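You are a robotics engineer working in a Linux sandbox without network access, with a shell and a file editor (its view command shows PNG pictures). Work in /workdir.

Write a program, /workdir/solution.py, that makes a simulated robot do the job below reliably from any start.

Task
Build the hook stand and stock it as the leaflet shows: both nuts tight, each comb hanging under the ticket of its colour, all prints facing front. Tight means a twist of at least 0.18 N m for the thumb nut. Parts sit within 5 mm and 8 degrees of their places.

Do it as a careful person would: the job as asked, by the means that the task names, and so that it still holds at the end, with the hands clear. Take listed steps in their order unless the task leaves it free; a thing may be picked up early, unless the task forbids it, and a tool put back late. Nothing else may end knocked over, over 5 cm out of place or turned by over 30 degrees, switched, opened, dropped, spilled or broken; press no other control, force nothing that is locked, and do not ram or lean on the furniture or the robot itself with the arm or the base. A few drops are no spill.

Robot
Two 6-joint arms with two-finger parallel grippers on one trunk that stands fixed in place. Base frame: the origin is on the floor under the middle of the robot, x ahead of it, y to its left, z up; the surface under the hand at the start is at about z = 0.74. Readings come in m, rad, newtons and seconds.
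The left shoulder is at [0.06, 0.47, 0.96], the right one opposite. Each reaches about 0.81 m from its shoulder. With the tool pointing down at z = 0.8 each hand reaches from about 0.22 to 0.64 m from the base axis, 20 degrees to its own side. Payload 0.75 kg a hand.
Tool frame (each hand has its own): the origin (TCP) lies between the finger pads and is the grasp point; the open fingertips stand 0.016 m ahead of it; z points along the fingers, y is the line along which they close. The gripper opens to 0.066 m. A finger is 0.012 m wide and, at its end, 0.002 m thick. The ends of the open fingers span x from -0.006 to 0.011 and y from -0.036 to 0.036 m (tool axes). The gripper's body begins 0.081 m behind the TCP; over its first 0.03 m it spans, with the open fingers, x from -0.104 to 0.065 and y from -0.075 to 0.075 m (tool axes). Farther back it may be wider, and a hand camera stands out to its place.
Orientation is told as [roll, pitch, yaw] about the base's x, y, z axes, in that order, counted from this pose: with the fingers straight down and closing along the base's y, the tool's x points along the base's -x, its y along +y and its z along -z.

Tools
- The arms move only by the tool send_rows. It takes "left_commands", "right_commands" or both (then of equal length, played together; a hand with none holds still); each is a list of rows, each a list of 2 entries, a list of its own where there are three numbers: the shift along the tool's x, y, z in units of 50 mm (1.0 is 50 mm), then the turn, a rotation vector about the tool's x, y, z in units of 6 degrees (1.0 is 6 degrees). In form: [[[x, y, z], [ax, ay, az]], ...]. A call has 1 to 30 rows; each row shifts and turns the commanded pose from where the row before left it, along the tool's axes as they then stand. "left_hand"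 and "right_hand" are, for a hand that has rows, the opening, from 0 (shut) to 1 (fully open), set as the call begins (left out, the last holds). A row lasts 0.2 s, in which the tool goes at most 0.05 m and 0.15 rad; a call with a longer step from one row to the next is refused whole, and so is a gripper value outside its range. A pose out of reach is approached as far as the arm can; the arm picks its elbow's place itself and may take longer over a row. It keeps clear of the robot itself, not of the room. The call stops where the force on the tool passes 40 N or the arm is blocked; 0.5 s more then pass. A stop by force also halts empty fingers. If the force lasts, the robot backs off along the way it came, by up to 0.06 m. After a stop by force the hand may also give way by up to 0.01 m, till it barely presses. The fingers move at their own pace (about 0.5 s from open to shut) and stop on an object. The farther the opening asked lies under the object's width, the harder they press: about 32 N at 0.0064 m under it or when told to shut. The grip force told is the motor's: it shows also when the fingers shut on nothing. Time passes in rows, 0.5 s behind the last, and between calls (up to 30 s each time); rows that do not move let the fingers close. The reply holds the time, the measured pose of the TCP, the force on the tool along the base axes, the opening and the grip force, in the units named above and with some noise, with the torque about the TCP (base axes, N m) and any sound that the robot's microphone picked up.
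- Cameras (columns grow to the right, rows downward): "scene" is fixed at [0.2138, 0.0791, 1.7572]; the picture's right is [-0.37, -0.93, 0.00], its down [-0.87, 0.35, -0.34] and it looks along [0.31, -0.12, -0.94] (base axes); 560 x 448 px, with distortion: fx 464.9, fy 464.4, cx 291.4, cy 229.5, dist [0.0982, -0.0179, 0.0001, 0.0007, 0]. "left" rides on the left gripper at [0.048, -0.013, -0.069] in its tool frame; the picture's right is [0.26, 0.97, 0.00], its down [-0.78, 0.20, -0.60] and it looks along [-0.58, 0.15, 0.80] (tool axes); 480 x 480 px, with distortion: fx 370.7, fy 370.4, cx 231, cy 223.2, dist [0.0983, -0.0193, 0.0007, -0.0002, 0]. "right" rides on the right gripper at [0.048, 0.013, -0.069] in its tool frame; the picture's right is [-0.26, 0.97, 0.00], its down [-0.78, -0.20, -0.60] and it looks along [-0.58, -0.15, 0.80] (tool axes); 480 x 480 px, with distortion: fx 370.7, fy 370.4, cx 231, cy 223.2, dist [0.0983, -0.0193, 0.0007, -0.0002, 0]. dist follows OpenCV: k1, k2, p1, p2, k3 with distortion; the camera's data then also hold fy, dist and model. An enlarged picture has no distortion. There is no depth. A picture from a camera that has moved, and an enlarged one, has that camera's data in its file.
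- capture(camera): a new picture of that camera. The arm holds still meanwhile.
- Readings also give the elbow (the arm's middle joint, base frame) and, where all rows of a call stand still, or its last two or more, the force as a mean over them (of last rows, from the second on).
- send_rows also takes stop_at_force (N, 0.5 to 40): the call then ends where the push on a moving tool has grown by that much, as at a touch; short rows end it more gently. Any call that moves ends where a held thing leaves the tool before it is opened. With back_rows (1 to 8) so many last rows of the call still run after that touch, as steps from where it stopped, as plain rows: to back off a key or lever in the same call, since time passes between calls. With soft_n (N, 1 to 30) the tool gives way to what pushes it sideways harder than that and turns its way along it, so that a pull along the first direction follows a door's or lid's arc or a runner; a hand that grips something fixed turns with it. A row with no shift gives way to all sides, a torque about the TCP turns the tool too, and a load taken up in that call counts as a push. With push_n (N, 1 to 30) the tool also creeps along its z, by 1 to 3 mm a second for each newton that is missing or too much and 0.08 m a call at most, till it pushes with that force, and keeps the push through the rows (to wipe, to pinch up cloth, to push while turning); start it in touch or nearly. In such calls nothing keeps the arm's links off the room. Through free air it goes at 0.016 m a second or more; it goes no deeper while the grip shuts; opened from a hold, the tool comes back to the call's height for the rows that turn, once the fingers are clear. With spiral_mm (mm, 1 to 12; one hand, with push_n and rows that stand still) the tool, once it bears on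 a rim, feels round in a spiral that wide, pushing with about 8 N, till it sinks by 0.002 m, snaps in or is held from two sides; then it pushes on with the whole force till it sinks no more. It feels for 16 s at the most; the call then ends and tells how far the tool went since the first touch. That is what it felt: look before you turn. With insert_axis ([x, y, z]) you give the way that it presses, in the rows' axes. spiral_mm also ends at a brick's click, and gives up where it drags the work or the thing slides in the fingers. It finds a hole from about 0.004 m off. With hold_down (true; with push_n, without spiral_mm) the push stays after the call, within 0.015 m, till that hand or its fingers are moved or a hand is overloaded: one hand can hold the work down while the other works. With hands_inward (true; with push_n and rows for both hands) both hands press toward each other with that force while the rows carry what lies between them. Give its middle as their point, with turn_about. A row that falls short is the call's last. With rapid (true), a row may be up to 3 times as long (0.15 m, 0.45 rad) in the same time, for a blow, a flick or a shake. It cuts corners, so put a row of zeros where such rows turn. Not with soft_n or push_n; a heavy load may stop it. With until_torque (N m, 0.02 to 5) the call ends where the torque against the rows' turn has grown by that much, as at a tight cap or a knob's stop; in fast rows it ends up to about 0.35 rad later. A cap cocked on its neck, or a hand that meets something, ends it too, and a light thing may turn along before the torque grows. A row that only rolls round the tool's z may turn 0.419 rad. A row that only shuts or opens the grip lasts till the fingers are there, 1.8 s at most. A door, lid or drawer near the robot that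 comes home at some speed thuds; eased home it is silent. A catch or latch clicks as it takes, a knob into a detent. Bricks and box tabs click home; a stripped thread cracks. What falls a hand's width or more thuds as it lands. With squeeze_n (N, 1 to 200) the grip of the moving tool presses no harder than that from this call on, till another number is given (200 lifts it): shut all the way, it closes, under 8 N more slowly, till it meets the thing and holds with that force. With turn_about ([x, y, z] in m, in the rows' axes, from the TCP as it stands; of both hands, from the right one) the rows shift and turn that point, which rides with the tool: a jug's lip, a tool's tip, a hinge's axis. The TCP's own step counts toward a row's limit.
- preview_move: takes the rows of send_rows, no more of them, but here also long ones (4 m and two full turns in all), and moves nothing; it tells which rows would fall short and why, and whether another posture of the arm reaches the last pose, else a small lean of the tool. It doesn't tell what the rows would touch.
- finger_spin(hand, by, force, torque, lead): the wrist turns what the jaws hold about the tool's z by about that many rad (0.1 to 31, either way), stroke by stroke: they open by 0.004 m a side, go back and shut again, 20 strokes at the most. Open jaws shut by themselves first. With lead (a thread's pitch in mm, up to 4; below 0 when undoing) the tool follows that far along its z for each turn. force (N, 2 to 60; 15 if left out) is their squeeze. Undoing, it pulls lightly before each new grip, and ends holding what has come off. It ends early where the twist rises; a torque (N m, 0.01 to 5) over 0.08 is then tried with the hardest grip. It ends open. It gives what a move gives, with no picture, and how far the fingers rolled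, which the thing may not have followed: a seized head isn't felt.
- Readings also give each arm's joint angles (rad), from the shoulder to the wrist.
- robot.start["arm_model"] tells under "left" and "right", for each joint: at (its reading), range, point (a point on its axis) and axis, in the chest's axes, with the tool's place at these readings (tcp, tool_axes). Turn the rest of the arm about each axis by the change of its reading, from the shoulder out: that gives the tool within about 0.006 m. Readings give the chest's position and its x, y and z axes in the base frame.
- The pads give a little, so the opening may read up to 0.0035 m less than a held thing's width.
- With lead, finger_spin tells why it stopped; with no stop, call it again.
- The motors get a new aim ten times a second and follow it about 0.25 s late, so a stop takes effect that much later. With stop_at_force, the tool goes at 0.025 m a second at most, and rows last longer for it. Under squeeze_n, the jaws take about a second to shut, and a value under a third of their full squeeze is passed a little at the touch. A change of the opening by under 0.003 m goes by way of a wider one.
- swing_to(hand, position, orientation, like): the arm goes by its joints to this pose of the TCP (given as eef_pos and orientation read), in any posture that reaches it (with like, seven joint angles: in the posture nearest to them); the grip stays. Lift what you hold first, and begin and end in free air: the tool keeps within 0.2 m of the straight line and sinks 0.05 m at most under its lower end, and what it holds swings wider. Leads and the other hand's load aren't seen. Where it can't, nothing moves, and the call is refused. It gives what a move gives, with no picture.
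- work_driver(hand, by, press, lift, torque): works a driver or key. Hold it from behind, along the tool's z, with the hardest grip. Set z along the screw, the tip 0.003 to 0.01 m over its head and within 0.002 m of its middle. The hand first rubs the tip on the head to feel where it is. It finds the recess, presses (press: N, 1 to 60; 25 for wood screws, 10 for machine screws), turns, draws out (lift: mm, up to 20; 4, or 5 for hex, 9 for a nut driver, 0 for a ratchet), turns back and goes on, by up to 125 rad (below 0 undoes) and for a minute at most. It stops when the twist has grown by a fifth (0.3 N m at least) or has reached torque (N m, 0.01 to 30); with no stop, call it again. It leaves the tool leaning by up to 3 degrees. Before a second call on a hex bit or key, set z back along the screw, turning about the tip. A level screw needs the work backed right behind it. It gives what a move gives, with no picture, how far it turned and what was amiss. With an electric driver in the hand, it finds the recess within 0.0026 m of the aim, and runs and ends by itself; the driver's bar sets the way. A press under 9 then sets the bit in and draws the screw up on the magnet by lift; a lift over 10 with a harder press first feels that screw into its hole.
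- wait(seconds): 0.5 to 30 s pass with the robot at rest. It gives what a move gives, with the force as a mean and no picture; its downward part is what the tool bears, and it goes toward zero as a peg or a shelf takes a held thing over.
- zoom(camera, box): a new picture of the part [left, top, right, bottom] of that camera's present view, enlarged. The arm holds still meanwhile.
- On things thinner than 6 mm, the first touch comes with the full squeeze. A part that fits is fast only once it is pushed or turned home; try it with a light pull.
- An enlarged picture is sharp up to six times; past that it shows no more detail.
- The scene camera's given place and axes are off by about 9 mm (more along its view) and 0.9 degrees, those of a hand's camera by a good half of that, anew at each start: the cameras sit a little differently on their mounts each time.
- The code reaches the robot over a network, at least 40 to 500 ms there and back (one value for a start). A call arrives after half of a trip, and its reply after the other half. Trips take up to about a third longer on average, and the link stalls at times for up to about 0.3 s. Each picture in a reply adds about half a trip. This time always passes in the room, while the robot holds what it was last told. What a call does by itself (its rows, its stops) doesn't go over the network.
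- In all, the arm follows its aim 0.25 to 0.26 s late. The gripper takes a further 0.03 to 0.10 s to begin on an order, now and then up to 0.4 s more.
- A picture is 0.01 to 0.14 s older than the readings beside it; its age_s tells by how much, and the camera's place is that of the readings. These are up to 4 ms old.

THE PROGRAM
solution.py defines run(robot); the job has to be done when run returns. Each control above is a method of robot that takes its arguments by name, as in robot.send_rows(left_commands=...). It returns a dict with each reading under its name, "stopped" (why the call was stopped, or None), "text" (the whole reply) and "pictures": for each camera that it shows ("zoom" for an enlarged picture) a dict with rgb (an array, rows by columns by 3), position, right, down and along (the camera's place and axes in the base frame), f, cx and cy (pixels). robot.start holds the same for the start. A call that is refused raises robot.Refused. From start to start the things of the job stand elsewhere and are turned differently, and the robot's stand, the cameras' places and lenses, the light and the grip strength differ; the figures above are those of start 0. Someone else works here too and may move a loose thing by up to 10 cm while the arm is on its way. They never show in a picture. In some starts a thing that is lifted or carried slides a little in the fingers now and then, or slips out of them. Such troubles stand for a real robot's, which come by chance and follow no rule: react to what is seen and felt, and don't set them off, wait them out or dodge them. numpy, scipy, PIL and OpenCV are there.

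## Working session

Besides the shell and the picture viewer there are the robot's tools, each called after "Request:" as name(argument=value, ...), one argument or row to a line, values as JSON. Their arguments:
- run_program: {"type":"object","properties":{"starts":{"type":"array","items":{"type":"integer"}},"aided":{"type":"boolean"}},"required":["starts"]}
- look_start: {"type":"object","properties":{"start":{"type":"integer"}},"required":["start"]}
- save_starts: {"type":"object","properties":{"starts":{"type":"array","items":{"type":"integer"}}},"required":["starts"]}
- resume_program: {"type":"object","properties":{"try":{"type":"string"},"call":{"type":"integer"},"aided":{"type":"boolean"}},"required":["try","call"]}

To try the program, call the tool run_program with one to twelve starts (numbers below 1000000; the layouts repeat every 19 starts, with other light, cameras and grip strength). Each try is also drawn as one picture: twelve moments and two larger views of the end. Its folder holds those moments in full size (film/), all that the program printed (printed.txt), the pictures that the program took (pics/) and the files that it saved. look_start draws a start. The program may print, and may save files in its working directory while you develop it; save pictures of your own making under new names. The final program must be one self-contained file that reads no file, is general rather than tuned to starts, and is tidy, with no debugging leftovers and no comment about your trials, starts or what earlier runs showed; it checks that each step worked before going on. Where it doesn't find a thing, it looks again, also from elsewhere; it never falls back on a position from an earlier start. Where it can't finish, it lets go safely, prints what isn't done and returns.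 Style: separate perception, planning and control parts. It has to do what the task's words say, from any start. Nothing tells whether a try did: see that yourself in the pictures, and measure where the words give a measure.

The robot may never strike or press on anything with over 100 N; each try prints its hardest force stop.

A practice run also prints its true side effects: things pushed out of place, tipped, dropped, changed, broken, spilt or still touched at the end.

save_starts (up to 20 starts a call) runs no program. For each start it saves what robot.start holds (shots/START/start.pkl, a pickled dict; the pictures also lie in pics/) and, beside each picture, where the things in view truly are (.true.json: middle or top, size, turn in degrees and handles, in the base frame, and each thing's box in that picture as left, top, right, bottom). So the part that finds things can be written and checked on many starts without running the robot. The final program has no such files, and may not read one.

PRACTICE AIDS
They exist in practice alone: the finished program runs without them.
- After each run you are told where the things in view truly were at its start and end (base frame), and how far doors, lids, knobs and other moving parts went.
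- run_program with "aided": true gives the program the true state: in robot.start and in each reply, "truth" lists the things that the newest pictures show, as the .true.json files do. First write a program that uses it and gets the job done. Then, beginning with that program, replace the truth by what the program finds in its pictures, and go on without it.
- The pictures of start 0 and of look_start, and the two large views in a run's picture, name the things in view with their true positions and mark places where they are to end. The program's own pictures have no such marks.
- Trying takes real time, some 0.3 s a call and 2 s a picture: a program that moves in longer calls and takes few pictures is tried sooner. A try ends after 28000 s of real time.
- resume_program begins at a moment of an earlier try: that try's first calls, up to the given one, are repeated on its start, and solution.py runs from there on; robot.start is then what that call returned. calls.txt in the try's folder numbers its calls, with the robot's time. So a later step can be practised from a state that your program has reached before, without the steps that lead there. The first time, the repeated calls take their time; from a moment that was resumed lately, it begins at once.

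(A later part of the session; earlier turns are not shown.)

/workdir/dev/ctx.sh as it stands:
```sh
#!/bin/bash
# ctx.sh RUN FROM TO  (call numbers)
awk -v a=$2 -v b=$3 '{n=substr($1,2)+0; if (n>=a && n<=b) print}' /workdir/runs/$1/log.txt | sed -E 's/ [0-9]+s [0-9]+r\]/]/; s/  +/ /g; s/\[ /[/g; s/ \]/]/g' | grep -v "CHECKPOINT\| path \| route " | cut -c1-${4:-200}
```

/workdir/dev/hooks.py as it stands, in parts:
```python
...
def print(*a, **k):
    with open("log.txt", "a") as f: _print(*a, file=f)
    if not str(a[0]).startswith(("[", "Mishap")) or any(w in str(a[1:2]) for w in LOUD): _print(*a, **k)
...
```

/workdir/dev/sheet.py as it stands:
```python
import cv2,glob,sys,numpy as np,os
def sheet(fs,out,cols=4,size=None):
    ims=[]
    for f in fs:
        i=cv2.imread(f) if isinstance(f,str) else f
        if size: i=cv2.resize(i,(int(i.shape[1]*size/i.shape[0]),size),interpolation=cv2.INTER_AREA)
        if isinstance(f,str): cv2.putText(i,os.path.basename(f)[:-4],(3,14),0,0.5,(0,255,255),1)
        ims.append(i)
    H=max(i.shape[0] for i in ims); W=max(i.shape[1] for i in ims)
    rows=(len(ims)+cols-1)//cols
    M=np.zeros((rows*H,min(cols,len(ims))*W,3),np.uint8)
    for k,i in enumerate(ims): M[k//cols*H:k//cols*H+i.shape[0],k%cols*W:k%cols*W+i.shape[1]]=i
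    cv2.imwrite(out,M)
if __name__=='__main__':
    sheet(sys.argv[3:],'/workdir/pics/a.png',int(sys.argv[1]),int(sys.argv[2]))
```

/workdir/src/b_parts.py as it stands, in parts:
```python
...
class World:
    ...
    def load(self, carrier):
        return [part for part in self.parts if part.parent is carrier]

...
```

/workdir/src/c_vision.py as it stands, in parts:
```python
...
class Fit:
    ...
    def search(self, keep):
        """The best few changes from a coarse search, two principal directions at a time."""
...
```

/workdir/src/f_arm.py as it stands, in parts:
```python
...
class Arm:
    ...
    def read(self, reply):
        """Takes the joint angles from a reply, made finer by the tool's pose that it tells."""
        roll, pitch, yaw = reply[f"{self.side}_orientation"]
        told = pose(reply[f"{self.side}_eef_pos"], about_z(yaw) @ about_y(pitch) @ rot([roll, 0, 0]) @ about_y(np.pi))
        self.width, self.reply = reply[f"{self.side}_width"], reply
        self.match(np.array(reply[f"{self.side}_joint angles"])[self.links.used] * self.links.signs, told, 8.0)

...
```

View /workdir/pics/a.png

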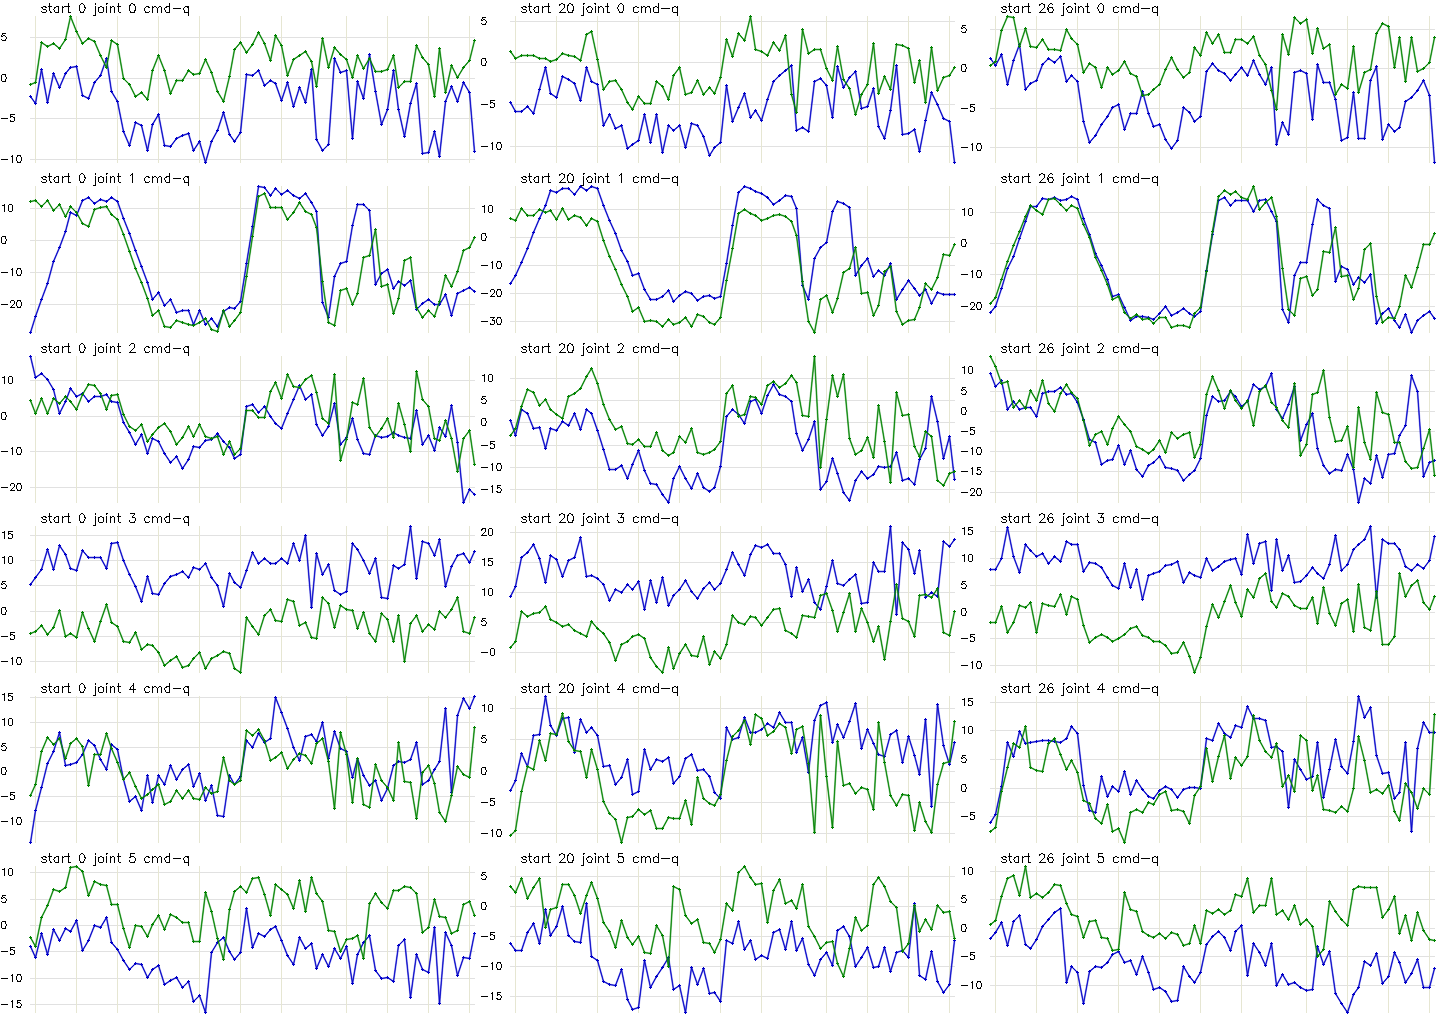

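```bash
cd /workdir; for r in runs/02[2-8]_start0 runs/031*; do python3 - $r <<'EOF'
import sys,re,numpy as np
try: L=open(sys.argv[1]+'/log.txt').read().splitlines()
except: sys.exit()
e=[np.linalg.norm([float(x) for x in re.search(r'step err \[(.*?)\]',l).group(1).split()]) for l in L if 'step err' in l]
if e: print(sys.argv[1],len(e),np.percentile(e,[25,50,75,90,97]).round(1))
EOF
done; dev/ctx.sh 031_start27 296 312 170; echo; dev/ctx.sh 031_start27 378 391 170
```

```text
runs/022_start0 32 [ 0.7  1.8  2.4  3.2 11. ]
runs/023_start0 37 [1.  1.4 2.4 2.9 3.1]
runs/024_start0 52 [0.9 1.3 2.3 3.3 4.6]
runs/025_start0 22 [0.7 1.7 3.  3.9 6. ]
runs/026_start0 265 [0.9 1.8 2.8 3.5 5.6]
runs/027_start0 188 [0.8 1.3 2.4 3.2 4.5]
runs/028_start0 32 [1.2 2.5 2.9 3.6 5.4]
runs/031_start20 175 [0.8 1.3 2.8 3.8 6.4]
runs/031_start24 182 [0.9 1.6 2.7 4.1 5.5]
runs/031_start26 540 [0.8 1.4 2.5 3.5 5. ]
runs/031_start27 476 [0.9 1.6 2.7 3.6 5.3]
runs/031_start31 517 [0.9 1.5 2.5 3.5 5.7]
[296] truth dotted back panel [409. 78. 856.] -91.0 0 moved 22
[296] step err [-2.2 1.8 -2.3] 0.3d lag [0.6 -2.2 -12.1 -11.9 1.4 5.5] F [-11.7 11.4 -2.9] s 49.5 off [-0.5 1.8 -1.8 -0.1 1.8 -3.2]
[297] truth dotted back panel [422. 78. 857.] -91.0 0 moved 13
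[297] step err [0.8 1.4 -0.1] 0.3d lag [-4.1 3.7 -23.2 -8.3 9.6 0.2] F [-11.1 11.3 -3.] s 37.5 off [0.6 1.4 -0.6 1. 1.4 0.5]
[298] truth dotted back panel [420. 77. 848.] -91.0 1 moved 9
[298] step err [-1.8 0.8 -1.6] 0.7d lag [-5.1 -2.4 -17.5 -4.5 -0.1 -6.5] F [-6.1 8.1 0.4] s 29.0 off [-1. 0.8 0.5 -2.6 0.8 -0.5]
[299] truth dotted back panel [423. 72. 848.] -91.0 1 moved 6
[299] step err [3. -4.1 3.1] 0.7d lag [0.1 -5.2 -2.5 -11.3 -0.1 3.7] F [10.7 -10.2 0.7] s 29.3 off [2.6 -4.1 -0.5 3.4 -4.1 0.4]
[300] truth dotted back panel [420. 76. 841.] -91.0 0 moved 9
[300] step err [-1.4 -0.8 -1.3] 0.3d lag [0.9 -3.5 -10.3 -7.5 7.1 6.1] F [11. -11.2 -0.1] s 21.8 off [-1.9 -0.8 -0.4 -1. -0.8 0.4]
[301] truth dotted back panel [422. 78. 840.] -92.0 0 moved 3
[301] step err [0.6 1.8 -0.3] 0.5d lag [-1.3 -2.1 -13.7 -8.5 7.1 -5.1] F [-12.3 11.9 -2.] s 20.8 off [1.7 1.8 0.3 -0.6 1.8 -0.3]
[306] look48 x1.0 089_zoom:0.62/291 090_zoom:0.66/517 091_zoom:0.72/470 092_zoom:0.81/374 093_left:0.71/250 | panel:0.74/339 base:0.72/1030 | left hand [-0.4 0.4 -0.2 -0.
[306] watch: s 21.0 off [2.1 1.6 -0.2 -1.6 1.6 0.] turn 0.8 spread [1. 0.7 1.2 0.4 0.9 0.3]
[307] truth dotted back panel [424. 75. 839.] -90.0 0 moved 4
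[307] step err [1.7 -1.1 0.5] 0.4d lag [-5.1 -10. 1.3 -3.6 -0.9 -4.1] F [-11.9 12.6 -2.1] s 20.5 off [1.1 -1.1 -0.5 2.4 -1.1 0.4]
[308] truth dotted back panel [421. 75. 836.] -91.0 0 moved 4
[308] step err [-0.7 -0.3 -2.5] 0.3d lag [-2.5 -17.2 6.2 -6.2 -3.1 -0.3] F [12.9 -12.2 -0.7] s 17.0 off [-0.7 -0.3 0.7 -0.6 -0.3 -0.6]
[309] truth dotted back panel [419. 78. 846.] -91.0 1 moved 11
[309] step err [-3.2 2.9 -4.9] 0.9d lag [-1.1 -23.1 1.2 -8.5 -6.9 -0.1] F [-1.3 0.7 -7.2] s 26.8 off [-3.1 2.8 1.5 -3.7 2.8 -1.5]
[310] truth dotted back panel [424. 74. 847.] -91.0 1 moved 6
[311] TROUBLE Trouble('something is in the way of the left hand') ['insert:2394', 'line_up:2348', 'glide:2342', 'step_to:2156']
[312] truth dotted back panel [386. 76. 858.] -91.0 1 moved 3

[378] truth hook bar [419. 74. 938.] 89.0 1 moved 3
[378] step err [-1.5 -0.6 1.2] 0.3d lag [2.6 -15.5 -9.9 -5.4 4. 0.4] F [3.1 -3.1 0.4] s 37.8 off [-1.5 -0.6 0.6 -1.9 -0.6 -0.7]
[379] step err [-0.8 0.2 3.2] 0.1d lag [3.6 -9. -10.5 -6.2 0.6 2.6] F [-12. 11.3 -4.9] s 37.8 off [-0.7 0.2 0.1 -0.8 0.2 -0.3]
[381] truth hook bar [420. 76. 938.] 89.0 1 moved 2
[384] look55 x1.0 125_zoom:0.66/1038 126_zoom:0.67/311 127_zoom:0.67/724 128_zoom:0.74/561 129_left:0.62/656 | bar:0.62/997 base:0.75/790 | left hand [-0.2 -0.1 -0.1 -0. 
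[384] watch: s 38.3 off [-1.1 -0.2 -0. -0.8 -0.2 -0.2] turn 0.4 spread [1.9 1.3 2. 0.4 1.5 0.2]
[385] truth hook bar [421. 75. 939.] 89.0 1 moved 2
[385] step err [0.2 0.2 1.4] 0.3d lag [4.4 -4.6 -13.4 -9.6 3.8 2.7] F [-8. 6.6 -2.5] s 38.8 off [-0.2 0.1 -0. 0.1 0.1 -0.2]
[386] truth hook bar [422. 75. 936.] 89.0 1 moved 3
[386] step err [0.2 -0.3 0.2] 0.1d lag [3.8 -5.6 -11.1 -7.5 2.6 2.] F [-8.2 8.1 -2.1] s 36.0 off [0.1 -0.3 0.2 0.1 -0.3 -0.3]
[387] truth hook bar [422. 74. 934.] 89.0 1 moved 2
[387] step err [1.3 -0.9 0.8] 0.2d lag [3.3 -9. -3. -7.5 0.6 2.2] F [-0.9 0.2 2.1] s 33.8 off [1.5 -1. 0.5 1.3 -1. -0.5]
[388] truth hook bar [421. 77. 925.] 89.0 1 moved 10
[388] step err [-0.4 2.2 -5.5] 0.5d lag [2.6 -10.8 -17.4 -11.5 10.3 3.1] F [14.3 -12.9 -1.1] s 25.3 off [-0.1 2.2 -1.1 -0.8 2.2 1.1]
[389] truth hook bar [422. 77. 922.] 90.0 1 moved 3
[390] truth hook bar [421. 77. 920.] 90.0 1 moved 2
[390] TROUBLE Trouble('something is in the way of the left hand') ['deliver:2470', 'insert:2395', 'push_home:2372', 'step_to:2156']
[391] truth hook bar [421. 77. 901.] 90.0 0 moved 19
[391] width 37.8 -> 37.6 force 0.1
```

```bash
cd /workdir/dev; cat > t_fr2.py <<'EOF'
import pickle,sys; from plot import *
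np.set_printoptions(precision=1,suppress=True,linewidth=200)
S=(0,20,26,27,31,24,29,16)
logs={s:pickle.load(open(f'/workdir/runs/032_start{s}/fr.pkl','rb')) for s in S}
for s in S:
    log=logs[s];c=np.array([l[2] for l in log]);q=np.array([l[3] for l in log]);w=[i for i,l in enumerate(log) if l[0]=='wait']
    print(s,'wait creep rms',np.sqrt(((q[w]-q[np.array(w)-1])**2).mean((0,1)))*1e3, 'raw-fine',np.std(np.abs(np.array([l[5] for l in log])[:,:,[0,1,3,4,5,6]])-np.abs(q),(0,1))*1e3)
log=logs[20];c=np.array([l[2] for l in log]);q=np.array([l[3] for l in log])
for i in range(14,36): print(log[i][0],log[i][1],(c[i,0]-c[i-1,0])[0]*1e3,(q[i,0]-q[i-1,0])*1e3,(q[i,1]-q[i-1,1])*1e3)
EOF
python3 t_fr2.py
```

```text
0 wait creep rms [1.2 1.9 2.7 1.2 2.2 1.4] raw-fine [0.7 0.9 0.9 0.9 0.9 1. ]
20 wait creep rms [1.4 1.7 3.1 1.2 2.1 1.2] raw-fine [0.7 0.7 0.9 0.9 0.9 1. ]
26 wait creep rms [1.  1.7 2.9 1.3 1.7 1.2] raw-fine [1.  1.2 1.2 1.  1.  1.1]
27 wait creep rms [1.1 1.6 2.6 1.7 1.3 1.4] raw-fine [0.7 0.8 0.8 1.  0.9 0.9]
31 wait creep rms [1.3 1.5 2.3 1.4 1.7 1.4] raw-fine [0.7 0.9 0.9 0.8 1.  0.9]
24 wait creep rms [1.  1.9 2.5 1.4 1.7 1.2] raw-fine [0.8 0.9 0.9 0.9 1.  1. ]
29 wait creep rms [1.1 1.5 2.6 1.1 1.8 1.8] raw-fine [0.8 0.8 0.9 0.9 0.9 0.9]
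16 wait creep rms [1.5 1.8 2.5 1.1 1.7 2.1] raw-fine [0.7 0.8 1.  0.9 0.9 0.9]
ramp 18.4 5.000000000000004 [ 6.6  3.3  5.8  4.9  4.1 13.8] [4.7 2.3 3.1 2.4 0.5 2.9]
wait 21.0 0.0 [0.4 0.9 3.8 0.4 1.2 0.7] [3.4 1.4 3.4 1.2 3.3 2.6]
ramp 21.8 -5.000000000000004 [-0.1  1.2 -0.7 -3.9  0.  -1.5] [-1.4  1.5 -0.1 -4.1  0.1 -1. ]
ramp 22.9 -5.000000000000004 [-6.4  0.3 -0.3 -2.4 -5.1 -4.6] [-6.   0.8 -1.8 -3.5 -3.1 -3.4]
ramp 23.7 -5.000000000000004 [-3.3 -0.4 -5.2 -6.9 -2.  -4.8] [-5.1 -0.3 -2.8 -2.  -4.2 -2.4]
ramp 24.6 -5.000000000000004 [-5.4  1.1 -5.8 -4.3 -6.  -7.6] [-4.   0.4 -5.5 -7.6 -1.3 -9.5]
ramp 25.4 -5.000000000000004 [-2.2 -1.3 -2.  -6.4 -8.  -0.1] [-3.4 -0.7 -1.1 -5.5 -8.9 -2.2]
ramp 26.3 -5.000000000000004 [-5.5 -0.1 -8.1 -4.2  0.5 -3.3] [-4.1  0.3 -4.8 -6.  -5.1 -3.8]
wait 28.9 0.0 [-0.4 -0.6 -3.2 -1.3 -0.3 -0.4] [-1.6 -1.3 -1.1 -0.2 -1.1 -1.3]
ramp 29.7 -5.000000000000004 [ -8.2   0.5  -0.5  -0.3 -11.7 -12.8] [-4.2 -0.3 -3.4 -4.5 -4.3 -2.3]
ramp 30.6 -5.000000000000004 [-1.6 -1.4 -2.1 -9.8 -1.8 -0.4] [-5.  -5.3 -5.  -1.7 -5.6 -4.9]
ramp 31.4 -5.000000000000004 [-8.4 -5.1 -4.8 -1.4 -6.7 -6.8] [-7.6 -4.5 -8.3 -3.6 -2.1 -9.5]
ramp 32.2 -5.000000000000004 [-0.4 -5.8 -2.8 -9.2 -4.6 -6.6] [-4.4 -3.5 -0.9 -4.1 -5.  -3.5]
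ramp 33.1 -5.000000000000004 [-8.3 -7.1 -3.2 -0.2 -5.8 -6.6] [-3.5 -7.3 -3.8 -9.1 -6.9  0.2]
ramp 33.9 -5.000000000000004 [ -4.4  -1.1 -10.2  -6.8  -0.8   0.3] [ -7.8  -3.4  -5.6  -1.4  -4.7 -18.2]
wait 36.5 0.0 [-0.6 -2.4 -2.7 -0.9 -1.1 -0.6] [-1.  -0.5 -3.8 -2.6 -0.1  0.4]
ramp 37.3 -5.000000000000004 [-2.4 -6.4 -2.4 -6.5 -7.9 -0.6] [-1.8 -6.9 -3.6 -6.6 -7.8 -0.6]
ramp 38.3 -5.000000000000004 [ -7.8  -4.3  -2.7  -3.2  -5.5 -12.3] [-5.2 -1.7 -8.1 -3.1 -1.2 -3.8]
ramp 39.1 -5.000000000000004 [-4.7 -2.2 -8.2 -3.8 -2.5 -2.2] [ -6.4  -9.4   0.3  -4.9 -12.6  -5.6]
ramp 39.9 -5.000000000000004 [-3.7 -6.7 -2.  -6.8 -5.1 -7.6] [-3.3 -4.3 -4.4 -8.3 -1.6 -1.2]
ramp 40.8 -5.000000000000004 [-2.8 -5.4 -4.1 -5.9 -3.9 -0.9] [-5.8 -2.8 -5.5 -0.3 -4.2 -4.8]
ramp 41.6 -5.000000000000004 [-5.9 -4.  -6.  -4.  -2.4 -5.2] [-4.3 -4.2 -5.6 -7.1 -4.7 -3.5]
```

```bash
cd /workdir/dev; cat > t_fr3.py <<'EOF'
import pickle,sys; from plot import *
from scipy.optimize import least_squares
np.set_printoptions(precision=1,suppress=True,linewidth=200)
S=(0,20,26,27,31,24,29,16)
logs={s:pickle.load(open(f'/workdir/runs/032_start{s}/fr.pkl','rb')) for s in S}
res=[]
for s in S:
  log=logs[s];C=np.array([l[2] for l in log])*1e3;Q=np.array([l[3] for l in log])*1e3;tags=np.array([l[0] for l in log])
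  for a in (0,1):
    for part in (slice(1,77),slice(78,154)):
        c,q,t=C[part,a],Q[part,a],tags[part]; ok=t[1:]!='wait'; out=[]
        for j in range(6):
            f=lambda p:(np.clip(q[:-1,j],c[1:,j]-p[0]-p[1],c[1:,j]-p[0]+p[1])-q[1:,j])[ok]
            r=least_squares(f,[np.mean(c[:,j]-q[:,j]),5]); out.append([*r.x,np.std(r.fun)])
        out=np.array(out); res.append(out)
        if s in (0,20): print(s,a,'b',out[:,0],'S',out[:,1],'rms',out[:,2])
res=np.array(res).reshape(8,2,2,6,3)
for p in (0,1): print('posture',p,'S mean',res[:,:,p,:,1].mean((0,1)),'sd',res[:,:,p,:,1].std((0,1)),'rms',res[:,:,p,:,2].mean((0,1)),'b',res[:,:,p,:,0].mean((0,1)),res[:,:,p,:,0].std((0,1)))
print('b change',(res[:,:,1,:,0]-res[:,:,0,:,0]).std((0,1)))
def evalu(Sl,gain,tag):
    E=[]
    for s in S:
      log=logs[s];C=np.array([l[2] for l in log])*1e3;Q=np.array([l[3] for l in log])*1e3;tags=[l[0] for l in log]
      for a in (0,1):
        c,q=C[:,a],Q[:,a]
        for i in range(len(c)):
            if tags[i]=='go': b=c[i]-q[i]-np.sign(q[i]-q[i-1])*Sl if i else c[i]-q[i]; n=0; continue
            if tags[i]=='wait': continue
            pred=np.clip(q[i-1],c[i]-b-Sl,c[i]-b+Sl); n+=1
            if tags[i]==tag: E.append(pred-q[i])
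            d=q[i]-q[i-1]; moving=(np.abs(d)>1.5)
            z=c[i]-q[i]; g=max(gain,1/(n+1))
            b=np.where(moving,b+g*(z-np.sign(d)*Sl-b),b+g*(np.clip(b,z-Sl,z+Sl)-b))
    return np.sqrt(np.mean(np.square(E),0))
for Sl in ([2,15,4,2,2,2],[3,18,7,3,4,3.5]):
    for g in (1,0.5,0.3,0.15): print(Sl,g,evalu(np.array(Sl),g,'rand'),evalu(np.array(Sl),g,'ramp'))
EOF
python3 t_fr3.py
```

```text
0 0 b [-3.8 -4.  -2.6  8.3  1.8 -5.4] S [ 3.4 18.   7.3  2.7  4.6  3.2] rms [1.7 1.8 4.  2.2 3.6 2.9]
0 0 b [-5.1  1.9 -4.5  7.3  5.3 -8.8] S [ 2.8 13.4  7.3  2.9  4.9  2.4] rms [2.  1.8 2.5 2.  2.5 3.4]
0 1 b [ 1.7 -8.1 -0.  -4.7  0.2  3.1] S [ 1.9 17.9  6.7  3.3  4.4  3.6] rms [1.4 1.7 3.3 2.4 2.9 2.5]
0 1 b [ 3.7 -1.7 -3.4 -3.4  5.5  5.5] S [ 2.2 13.   7.3  3.9  4.2  2.5] rms [1.9 1.9 2.6 2.9 2.2 3.3]
20 0 b [-5.9 -2.6 -5.2 12.7  3.5 -8.2] S [ 2.6 18.3  7.6  3.   3.4  3.5] rms [1.8 1.4 2.6 2.  2.4 2.4]
20 0 b [ -7.2   5.3  -7.9  10.3   7.9 -11.5] S [ 2.3 14.8  7.6  3.2  4.6  2.8] rms [2.  2.  1.9 2.4 2.4 3.2]
20 1 b [ -0.9 -11.1   0.3   3.3  -0.7  -1.4] S [ 2.7 19.   7.2  2.9  5.8  3.7] rms [1.3 1.2 3.1 2.2 2.6 2.8]
20 1 b [ 1.  -3.9 -2.   4.3  3.1  0.3] S [ 3.7 15.   6.8  3.   4.9  4.1] rms [1.9 1.7 1.9 1.9 2.6 3.1]
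posture 0 S mean [ 2.9 18.6  7.2  3.1  4.5  3.5] sd [0.5 0.9 1.  0.5 0.6 0.5] rms [1.6 1.7 3.  2.2 2.9 2.8] b [-1.  -5.9 -2.8  3.1  2.  -1.5] [3.3 3.  2.4 7.  1.7 4.4]
posture 1 S mean [ 3.  14.5  7.4  2.9  4.7  3.2] sd [0.6 1.  0.8 0.5 0.6 0.7] rms [2.1 1.8 2.1 2.2 2.4 3.2] b [-1.   0.4 -4.5  3.1  5.5 -2.1] [3.7 2.7 1.9 6.  1.7 6. ]
b change [1.3 0.9 1.1 1.4 0.9 1.9]
[2, 15, 4, 2, 2, 2] 1 [2.7 3.5 4.3 3.  4.3 3.9] [2.2 2.6 3.  2.7 3.3 4. ]
[2, 15, 4, 2, 2, 2] 0.5 [2.3 2.6 3.8 2.5 3.7 3.3] [2.  2.6 3.  2.3 3.1 3.5]
[2, 15, 4, 2, 2, 2] 0.3 [2.2 2.4 3.9 2.3 3.6 3.2] [2.1 3.  3.2 2.3 3.3 3.4]
[2, 15, 4, 2, 2, 2] 0.15 [2.2 2.3 4.  2.2 3.5 3.1] [2.2 3.7 3.7 2.4 3.6 3.5]
[3, 18, 7, 3, 4, 3.5] 1 [2.4 3.7 3.6 2.9 3.7 3.8] [2.2 2.6 2.9 2.8 3.2 4. ]
[3, 18, 7, 3, 4, 3.5] 0.5 [2.  2.8 2.9 2.3 3.1 3.2] [2.  2.6 2.8 2.3 2.8 3.5]
[3, 18, 7, 3, 4, 3.5] 0.3 [2.  2.4 2.8 2.2 3.  3. ] [2.  2.9 2.9 2.3 2.8 3.4]
[3, 18, 7, 3, 4, 3.5] 0.15 [2.  2.3 2.8 2.1 2.9 2.9] [2.1 3.5 3.  2.3 2.9 3.4]
```

```bash
cd /workdir; dev/ctx.sh 031_start24 470 520 210 | cut -c1-210
```

```text
[470] look66 x1.0 157_zoom:0.50/167 158_zoom:0.81/199 159_zoom:0.64/341 160_zoom:0.62/233 161_right:0.65/523 | bar:0.59/460 base:0.69/390 | left hand [0.7 -0.3 0.7 0. 0.2 -0.]; right hand [-0.4 -0.3 -0.5 -0. -0
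[470] watch: s 33.0 off [0.3 0.6 -1.1 -1.4 0.6 1.] turn 0.5 spread [3.2 2.5 3.8 1.2 2.6 0.7]
[471] truth hook bar [421. -11. 935.] 90.0 0 moved 2
[471] step err [0.9 -1.3 1.4] 0.3d lag [-0.1 -18.1 -1.9 12.9 -2.1 -4.] F [-9.5 -10.7 -5.1] s 33.3 off [0.5 -1.1 -0.3 1.1 -1.1 0.5]
[472] truth hook bar [421. -10. 938.] 90.0 0 moved 3
[472] step err [-0.1 0.3 4.2] 0.4d lag [-1.6 -12.4 1.6 16.4 -5.6 -3.9] F [-11.8 -13.5 -5.1] s 36.5 off [0.6 -0. -0.3 -0.3 0. 0.3]
[473] truth hook bar [420. -9. 936.] 90.0 1 moved 2
[473] step err [-0.7 0.7 1.3] 0.5d lag [-0.3 -12.8 5.4 8.1 -10.4 -3.] F [-6. -6.2 -0.5] s 34.8 off [-0.6 0.7 -0.7 -0.6 0.7 0.8]
[474] truth hook bar [421. -9. 934.] 90.0 0 moved 2
[474] step err [1.3 0.2 0.7] 0.2d lag [1.2 -15.5 12.2 8. -13.4 -5.1] F [1.9 0.5 3.4] s 32.5 off [0.7 0.4 -0.2 1.5 0.4 0.1]
[475] truth hook bar [421. -10. 930.] 90.0 0 moved 4
[475] step err [-0. -0.1 -0.7] 0.3d lag [0.5 -15.6 10.2 10.3 -11. 0.3] F [12.8 11.5 1.7] s 28.8 off [0.7 0. 0. -0.1 0. -0.1]
[476] truth hook bar [420. -10. 926.] 90.0 2 moved 4
[476] step err [-0.1 -0.5 -1.2] 0.2d lag [0.3 -14.7 5. 12. -7.3 -1.5] F [3.3 2.6 2.2] s 24.5 off [0.3 -0.5 0.3 0.1 -0.5 -0.3]
[477] truth hook bar [421. -10. 921.] 90.0 4 moved 5
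[477] step err [0. 0.6 4.2] 0.3d lag [-1.2 -9.1 8.6 14.8 -10.1 -6.4] F [2.2 1.7 4.] s 19.8 off [0.1 0.1 -0.1 0.5 0.1 0.1]
[478] truth hook bar [421. -9. 916.] 90.0 6 moved 5
[478] step err [0.1 1. 4.4] 0.5d lag [-1. -2.9 10.2 10.7 -9.6 -5.8] F [3.2 2.5 8.2] s 15.3 off [0.2 1.2 -1.5 0.8 1.2 1.4]
[479] truth upright [423. 140. 837.] 180.0 2 moved 2
[479] truth hook bar [422. -6. 916.] 90.0 6 moved 3
[479] step err [0.9 2.5 8.8] 1.1d lag [-0.6 7.1 17.4 3.1 -9.3 -1.2] F [6.8 6.5 17.] s 15.0 off [1.7 4. -4. 1.5 3.9 4.1]
[480] step err [0.9 0.6 2.8] 0.3d lag [-0.1 8.1 24.1 3.4 -12.8 0.7] F [6.1 3.9 19.2] s 15.0 off [3. 4.6 -4.7 2.1 4.5 4.4]
[481] truth upright [422. -160. 837.] 0.0 2 moved 2
[481] step err [0.2 0.2 2.9] 0.3d lag [-0.6 13.2 24.2 4.8 -12.3 0.] F [5.6 3.3 21.1] s 14.8 off [3.3 4.9 -4.9 2.4 4.7 5.1]
[487] look67 x1.0 162_zoom:0.51/112 163_zoom:0.75/214 164_zoom:0.69/301 165_zoom:0.61/222 166_right:0.64/487 | bar:0.55/459 base:0.72/360 | left hand [1.2 -0.6 0.5 0.1 0.2 -0.1]; right hand [0.2 -0.2 -0.3 0. 0.
[487] watch: s 15.8 off [4.9 4.9 14.5 1. 3.4 -14.3] turn 5.6 spread [5.7 2.7 5.9 2.1 2.9 1.2]
[488] truth upright [420. -163. 837.] 0.0 1 moved 4
[488] truth upright [422. 138. 837.] 180.0 0 moved 2
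[488] truth hook bar [420. -10. 916.] 89.0 6 moved 4
[488] step err [0.2 -0.8 -7.5] 0.9d lag [-1.8 -15.1 10.1 17.6 -6.8 -0.9] F [10.5 13. 1.6] s 15.3 off [1.2 -0.7 2.2 -1. -0.8 -2.3]
[489] truth hook bar [419. -12. 920.] 89.0 6 moved 5
[490] TROUBLE Trouble('something is in the way of the right hand') ['deliver:2470', 'insert:2400', 'glide:2342', 'step_to:2156']
[491] truth hook bar [419. -11. 917.] 89.0 6 moved 3
[491] width 37.8 -> 37.3 force 0.1
[499] look68 x1.0 167_zoom:0.32/399 168_zoom:0.55/153 169_zoom:0.57/197 170_right:0.51/585 171_zoom:0.23/405 172_zoom:0.41/296 173_zoom:0.54/639 | bar:0.28/1051 | left hand [-0.3 -0.4 -0.2 -0. 0.1 0.2]; right h
[499] look69 x3.5 167_zoom:0.34/403 168_zoom:0.60/157 169_zoom:0.58/203 170_right:0.51/585 171_zoom:0.23/405 172_zoom:0.40/296 173_zoom:0.53/654 | bar:0.28/1074 | left hand [0.1 0.4 -0.1 -0.1 0. -0.]; right han
[499] TROUBLE Missing('the bar is not where it should be') ['stepping:2950', 'advance:2649', 'disengage:2501', 'check:2460']
[504] CARRY bar right cost 0.25 width 20 open [37.8 37.8] from [422.5 0.2 888.9 -0.7 0.2] to [422.5 0.2 888.9 -0.7 0.2] depth 31 z [0.1 5. -8.7] [0.1 5. -8.7] xz -0.5 strain 0.00 0.00
[506] look70 x1.0 177_right:0.56/593 | bar:0.30/248 | right hand [-0.7 1.1 0.7 0.1 0.1 0.2]; base [-0.4 -0.3 -0. -0. -0. -0.1] 0.7s
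[506] look71 x3.5 177_right:0.54/658 | bar:0.32/250 | right hand [-0.4 0.2 0.4 -0.1 -0. -0.1]; base [-0.1 0.2 0. 0. 0. 0.1] 0.7s
[506] TROUBLE Missing('the bar is not where it should be') ['carry:2488', 'pick:2290', 'grip:2245', 'approach:2228']
```

```bash
cd /workdir; dev/ctx.sh 031_start29 14 45 230
```

```text
[17] look5 x1.0 007_left:0.80/468 | | left hand [-8.9 6.9 2. -3.2 1.4 1.9] 0.7s
[17] look6 x1.0 008_left:0.80/737 | | left hand [-0.8 -0. -0.3 -0. -0.1 0.5]; base [-0. -0.7 -0.1 -0.1 0.1 -0.2] 0.5s
[17] look7 x1.0 009_left:0.85/632 | | left hand [-1.2 -0. -1.6 0.5 -0. 0.]; base [-0.1 0.8 0.1 -0. 0.1 0.1] 0.6s
[17] look8 x1.0 010_left:0.86/683 | | left hand [1.3 -1.6 0.4 0. 0. -0.]; base [-0.3 -0.2 -0.1 0. 0.1 -0.1] 0.6s
[26] look9 x1.0 011_right:0.80/963 | | right hand [-18.1 8.1 6.2 -0.8 -0.8 -0.2]; base [-0.4 -0.2 0.1 0.1 -0. 0.] 0.7s
[26] look10 x1.0 012_right:0.77/968 | | right hand [2.1 -2.8 -2.3 0. 0.2 0.2]; base [0. 0.4 0. -0. 0. 0.2] 0.8s
[26] look11 x1.0 013_right:0.81/671 | | right hand [3.9 -2.6 0. -0.7 -0.1 -0.8]; base [0.2 -0.1 0.1 0. -0. -0.2] 0.6s
[26] look12 x1.0 014_right:0.82/797 | | right hand [-1.7 2.4 -0.7 -0.1 -0.3 0.2]; base [-0. 0.7 0. 0.1 -0. -0.1] 0.7s
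[27] CARRY nut left cost 4.05 width 28 open [45.5 45.5] from [298.1 196.6 740. 57.3 0.] to [364.2 328.3 746. 89.7 0.] depth 0 z [0. -0. -10.] [-0. 0. -10.] xz -0.0 strain 0.00 0.00
[30] look13 x1.0 015_left:0.70/300 016_zoom:0.99/4 | nut:0.00/50 | left hand [9.8 -1.2 -3.5 0.4 0.7 0.2]; base [-4.2 0.4 0.1 -0. -0. 0.1] 0.4s
[30] look14 x3.5 015_left:0.71/300 016_zoom:0.00/0 | nut:0.00/50 | left hand [1.3 -0.2 -0.7 0.1 0.1 0.]; base [-0.6 0.1 0. -0. 0. -0.] 0.3s
[30] TROUBLE Missing('the nut is not where it should be') ['carry:2488', 'pick:2290', 'grip:2245', 'approach:2228']
[34] CARRY nut left cost 4.24 width 28 open [45.5 45.5] from [298.1 196.6 740. 57.3 0.] to [364.2 328.3 746. 89.7 0.] depth 0 z [-2.9 1.8 -9.4] [-3.4 0. -9.4] xz 0.3 strain 0.00 0.00
[37] look15 x1.0 020_left:0.00/48 021_zoom:0.00/3 | nut:0.00/51 | 0.2s
[37] look16 x3.5 020_left:0.00/48 021_zoom:0.04/4 | nut:0.01/52 | 0.1s
[37] TROUBLE Missing('the nut is not where it should be') ['carry:2488', 'pick:2290', 'grip:2245', 'approach:2228']
[41] CARRY nut left cost 5.22 width 28 open [45.5 45.5] from [298.1 196.6 740. 57.3 0.] to [364.2 328.3 746. -90.3 0.] depth 0 z [0. -0. -10.] [-0. 0. -10.] xz 0.0 strain 0.68 0.00
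[44] look17 x1.0 025_left:0.00/51 026_zoom:0.00/0 | nut:0.00/51 | 0.1s
[44] look18 x3.5 025_left:0.00/51 026_zoom:0.00/0 | nut:0.00/51 | 0.2s
[44] TROUBLE Missing('the nut is not where it should be') ['carry:2488', 'pick:2290', 'grip:2245', 'approach:2228']
```

```bash
cd /workdir; rm -f pics/a.png; ls runs/031_start29/pics | head -30 | tr '\n' ' '; dev/ctx.sh 031_start29 0 13 200 | grep -v truth; cd runs/031_start29/pics; python3 /workdir/dev/sheet.py 3 420 001_*.png 003_*.png 015_*.png 016*.png 018*.png 020*.png
```

```text
000_left.json 000_left.png 000_right.json 000_right.png 000_scene.json 000_scene.png 004_scene.json 004_scene.png 005_zoom.json 005_zoom.png 006_zoom.json 006_zoom.png 007_zoom.json 007_zoom.png 008_zoom.json 008_zoom.png 010_zoom.json 010_zoom.png 011_zoom.json 011_zoom.png 014_left.json 014_left.png 016_left.json 016_left.png 019_left.json 019_left.png 021_left.json 021_left.png 025_right.json 025_right.png [6] search1 base 0.96 [538.5 100.6 740.1 176.2 0.1] 6.6s
[6] search2 bar 0.89 [400.7 106. 740.1 169.5 0.] 3.2s
[8] search3 nut 0.82 [298.1 196.6 740. 57.3 0.] 0.9s
[9] search4 nut 0.71 [317.5 -61.1 740. 120.3 0.] 0.4s
Mishap: the nut is not where it should be.
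Mishap: the nut is not where it should be.
Mishap: the nut is not where it should be.
halted at upright call 44
real 160 cpu 54[ WARN:0@0.021] global loadsave.cpp:275 findDecoder imread_('001_*.png'): can't open/read file: check file path/integrity
Traceback (most recent call last):
  File "/workdir/dev/sheet.py", line 15, in <module>
    sheet(sys.argv[3:],'/workdir/pics/a.png',int(sys.argv[1]),int(sys.argv[2]))
    ~~~~~^^^^^^^^^^^^^^^^^^^^^^^^^^^^^^^^^^^^^^^^^^^^^^^^^^^^^^^^^^^^^^^^^^^^^^
  File "/workdir/dev/sheet.py", line 6, in sheet
    if size: i=cv2.resize(i,(int(i.shape[1]*size/i.shape[0]),size),interpolation=cv2.INTER_AREA)
                                 ^^^^^^^
AttributeError: 'NoneType' object has no attribute 'shape'
```

View /workdir/pics/a.png

```text
The path /workdir/pics/a.png does not exist. Please provide a valid path.
```

```bash
cd /workdir/runs/031_start29/pics; ls *.png | tr '\n' ' '; python3 /workdir/dev/sheet.py 3 420 004_*.png 006_*.png 008_*.png 010*.png 037*.png 039*.png 2>&1 | tail -1
```

```text
000_left.png 000_right.png 000_scene.png 004_scene.png 005_zoom.png 006_zoom.png 007_zoom.png 008_zoom.png 010_zoom.png 011_zoom.png 014_left.png 016_left.png 019_left.png 021_left.png 025_right.png 028_right.png 030_right.png 033_right.png 038_left.png 039_zoom.png 041_zoom.png 042_zoom.png 043_zoom.png 046_left.png 047_zoom.png 049_zoom.png 050_zoom.png 051_zoom.png 054_left.png 055_zoom.png AttributeError: 'NoneType' object has no attribute 'shape'
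```

```bash
cd /workdir/runs/031_start29/pics; python3 /workdir/dev/sheet.py 3 420 004_*.png 006_*.png 010*.png 038*.png 042*.png 046*.png 2>&1 | tail -1
```

```text
(no output)
```

View /workdir/pics/a.png

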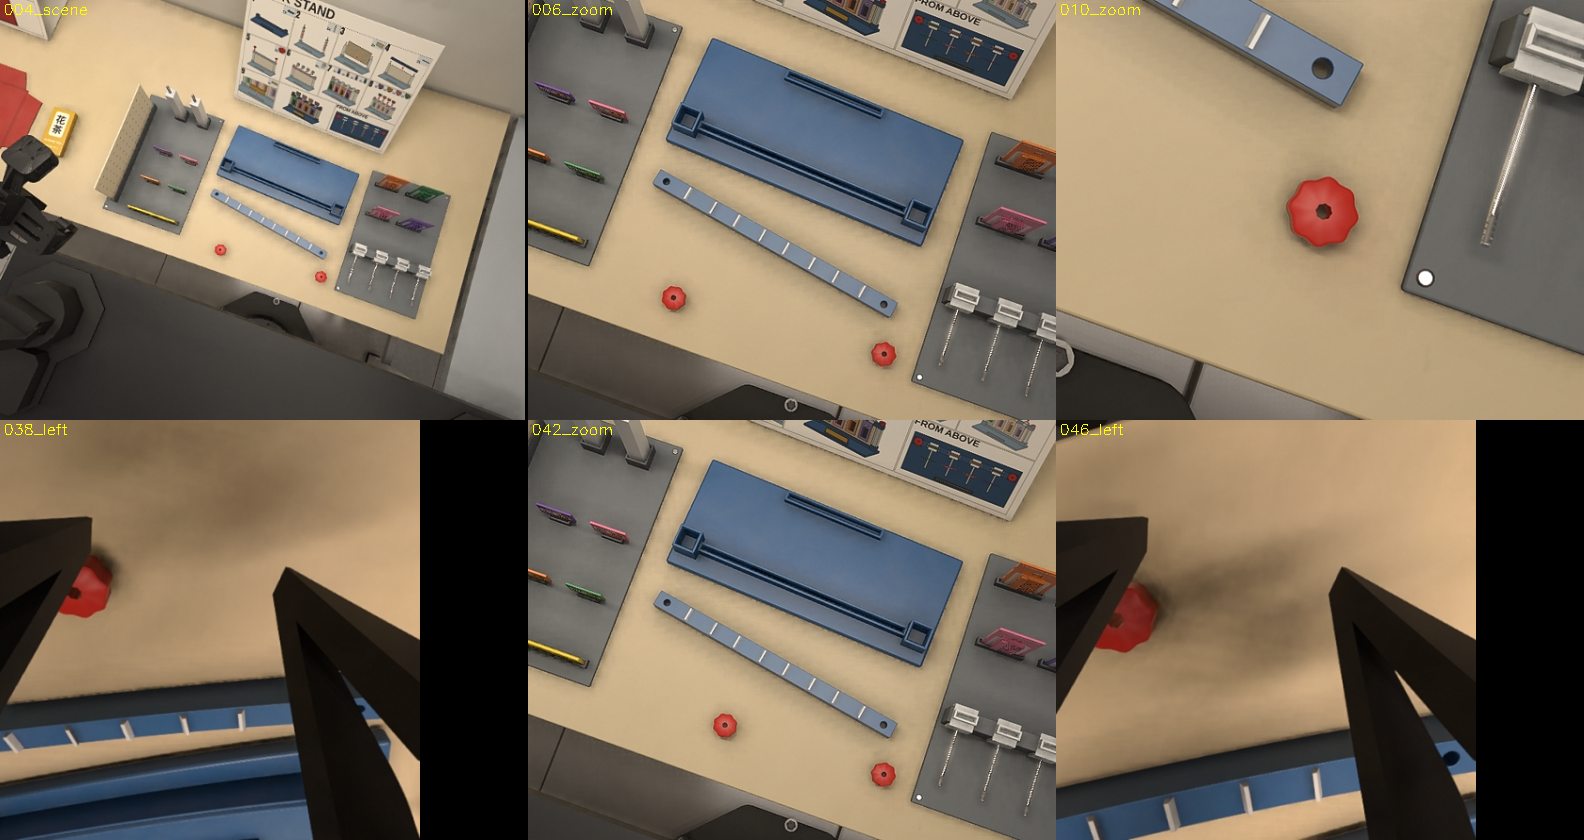

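```bash
cd /workdir; for r in runs/031_start{20,24,26,27,31}; do python3 - $r <<'EOF'
import sys,re,numpy as np
L=open(sys.argv[1]+'/log.txt').read().splitlines()
print(sys.argv[1]); name=None;out=[]
for i,l in enumerate(L):
    if 'CARRY' in l: name=re.search(r'CARRY (.*?) (left|right)',l).group(1)
    if 'watch:' in l and name:
        for p in L[i-2:i]:
            m=re.search(re.escape(name)+r' \[([^\]]*)\]',p.split('|')[-1]) if 'look' in p else None
            if m:
                v=np.array(m.group(1).split(),float)
                if np.linalg.norm(v[:3])>3.5 or np.linalg.norm(v[3:])>3: out.append(f"{l.split()[0]} {name} {v}")
    if 'SOUND' in l: out.append(l[:100])
print('\n'.join(out))
EOF
done
```

```text
runs/031_start20
[245 upright [ 0.4  1.7  1.5 -0.9  0.8  2.9]
[289 panel [-0.2  5.1 -0.6 -0.2  0.5  1.3]
[407 nut [-2.4  3.   2.2  0.9  0.8 -0.9]
[407 nut [-2.8  3.4  2.7  0.7  0.7  0.7]
runs/031_start24
[301 upright [-4.7  0.2  1.1  1.2 -2.9  2.2]
[301 upright [-4.1  0.1  2.   1.8 -2.8  0.8]
[373 panel [-1.5  3.5  1.4 -0.3 -0.9  1.4]
[487 bar [-1.1 -0.1 -1.2  1.1 -7.6 -0.5]
runs/031_start26
[562 nut [-1.9 -0.2  1.3  0.4  1.3  3.3]
runs/031_start27
[244 upright [-5.  -0.1  1.9  0.3 -2.5  0.5]
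[424 nut [-1.  -0.1 -0.6  1.1  0.3  7.1]
[528 nut [-1.3 -0.3  0.2  0.9 -0.3  7.6]
[535 nut [ 0.7  0.1 -0.6  0.5  1.1 -8.8]
[605 hook [ 1.8 -3.5 -0.6 -0.6  0.6 -0.1]
[788 hook [ 0.8 -3.5 -0.5 -0.7  0.1  0.3]
[985 purple ticket [ 0.7 -0.   5.1  0.4 -0.4 -0.6]
[1015 purple ticket [-4.6 -0.1 -2.4  0.4 -1.8  0.2]
runs/031_start31
[581 nut [ 0.   0.1 -0.2 -0.5 -0.8 -3.1]
[667 nut [-0.8  0.4 -0.9 -0.4  2.   4.7]
```

```bash
cd /workdir; dev/ctx.sh 031_start20 425 500 190 | grep -v "step err\|  width" | cut -c1-190 | head -70
```

```text
[425] truth upright [427. 65. 838.] -90.0 1 moved 2
[426] roll -2.41 -> 2.69 of 2.70 {'until_torque': 0.15} False 0.06
[427] truth upright [428. 64. 837.] -91.0 0 moved 2
[427] width 45.5 -> 45.5 force 0.0
[428] roll 2.70 -> -2.69 of -2.70 {} False -0.02
[429] width 0.0 -> 27.4 force 9.4
[430] truth upright [427. 65. 838.] -90.0 1 moved 2
[430] truth hook bar [428. -84. 901.] -89.0 0 moved 2
[430] roll -2.69 -> 2.69 of 2.70 {'until_torque': 0.1} False 0.06
[431] width 45.5 -> 46.0 force 0.1
[432] roll 2.70 -> -2.69 of -2.70 {} False -0.04
[435] width 0.0 -> 26.4 force 9.0
[436] roll -2.70 -> 2.69 of 2.70 {'until_torque': 0.1} False 0.04
[437] truth hook bar [429. -86. 901.] -90.0 0 moved 2
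[437] width 45.5 -> 45.9 force 0.0
[438] roll 2.69 -> -2.70 of -2.70 {} False -0.02
[439] width 0.0 -> 26.9 force 9.9
[440] roll -2.70 -> 2.70 of 2.70 {'until_torque': 0.1} False 0.09
[441] width 45.5 -> 45.9 force 0.1
[442] roll 2.70 -> -2.69 of -2.70 {} False -0.01
[443] width 0.0 -> 26.9 force 9.9
[444] roll -2.70 -> 2.69 of 2.70 {'until_torque': 0.1} False 0.03
[445] width 45.5 -> 45.8 force 0.1
[446] truth upright [428. 64. 837.] -90.0 0 moved 2
[446] roll 2.69 -> -2.70 of -2.70 {} False -0.03
[447] width 0.0 -> 26.7 force 9.4
[448] truth hook bar [429. -84. 901.] -90.0 0 moved 2
[448] roll -2.70 -> 2.69 of 2.70 {'until_torque': 0.1} False 0.05
[449] truth hook bar [430. -86. 901.] -90.0 0 moved 2
[449] width 45.5 -> 45.8 force 0.1
[450] roll 2.70 -> -2.69 of -2.70 {} False 0.03
[451] truth hook bar [428. -85. 901.] -89.0 0 moved 2
[451] width 0.0 -> 26.9 force 9.9
[452] truth upright [426. 64. 837.] -90.0 1 moved 2
[452] truth hook bar [424. -86. 901.] -90.0 1 moved 4
[452] roll -2.70 -> -1.81 of 2.70 {'until_torque': 0.1} True -0.03
[453] truth upright [428. 64. 837.] -90.0 0 moved 2
[453] truth hook bar [427. -86. 901.] -90.0 0 moved 3
[453] width 45.5 -> 45.8 force 0.0
[454] roll -1.82 -> -1.82 of -1.81 {} False -0.03
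[457] truth hook bar [426. -84. 901.] -90.0 1 moved 2
[457] width 0.0 -> 25.1 force 32.7
[458] roll -1.82 -> -0.73 of -0.71 {'until_torque': 0.28} False 0.09
[459] truth hook bar [427. -86. 901.] -90.0 0 moved 2
[459] width 45.5 -> 45.1 force 0.1
[460] roll -0.73 -> -2.70 of -2.70 {} False -0.02
[462] width 0.0 -> 27.9 force 9.9
[463] truth upright [426. 65. 837.] -90.0 2 moved 2
[463] truth upright [427. -235. 837.] -180.0 1 moved 2
[463] truth hook bar [424. -84. 903.] -90.0 2 moved 4
[463] roll -2.71 -> 1.90 of 2.70 {'until_torque': 0.1} True -0.02
[464] truth upright [428. 64. 837.] -90.0 0 moved 2
[464] truth upright [429. -236. 837.] -180.0 0 moved 2
[464] truth hook bar [428. -85. 900.] -90.0 0 moved 5
[464] width 45.5 -> 45.5 force 0.1
[465] roll 1.90 -> 1.21 of 1.20 {} False -0.01
[468] width 0.0 -> 26.3 force 33.0
[469] roll 1.19 -> 1.50 of 2.29 {'until_torque': 0.28} True 0.01
[470] width 45.5 -> 45.3 force 0.0
[473] look62 x1.0 135_zoom:0.65/221 136_left:0.64/495 | nut:0.70/49 | left hand [-0.1 3.4 0.5 0.4 0.1 0.]; nut [-0. 0.3 0.1 0.4 -0.2 21.3]; base [-0.1 0.1 -0.1 -0. -0.1 0.] 1.8s
[473] done; misfit [3.9 21.4] False
[473] CARRY nut left cost 4.25 width 28 open [45.5 45.5] from [422. 73.5 912.3 21.5 0.8] to [422. 73.2 908.4 0.1 0.5] depth 11 z [0.1 0.1 -10.] [0.1 0. -10.] xz -0.0 strain 0.63 0.60
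[476] look63 x1.0 137_left:0.74/617 | nut:0.78/45 | left hand [3.9 -2.4 0.9 0.2 -0.2 0.]; nut [0. -0.1 -0.1 -1.1 0. 0.9]; base [-0.4 0. 0. -0. -0. -0.] 0.6s
[480] look64 x1.0 138_left:0.69/632 | nut:0.77/59 | left hand [0.5 0. -0.3 0.2 0. 0.1]; nut [0. -0.1 -0.3 -1.1 -0.3 0.3]; base [0.4 -0.6 0. 0. 0. -0.] 0.9s
[485] width 45.5 -> 45.5 force 0.1
[486] truth hook stand base [375. -77. 768.] -84.0 5 moved 15
[486] truth upright [410. 81. 839.] -84.0 8 moved 25
[486] truth upright [442. -218. 839.] -174.0 7 moved 22
[486] truth dotted back panel [425. -72. 821.] -84.0 8 moved 14
[486] truth hook bar [434. -65. 907.] -84.0 8 moved 22
```

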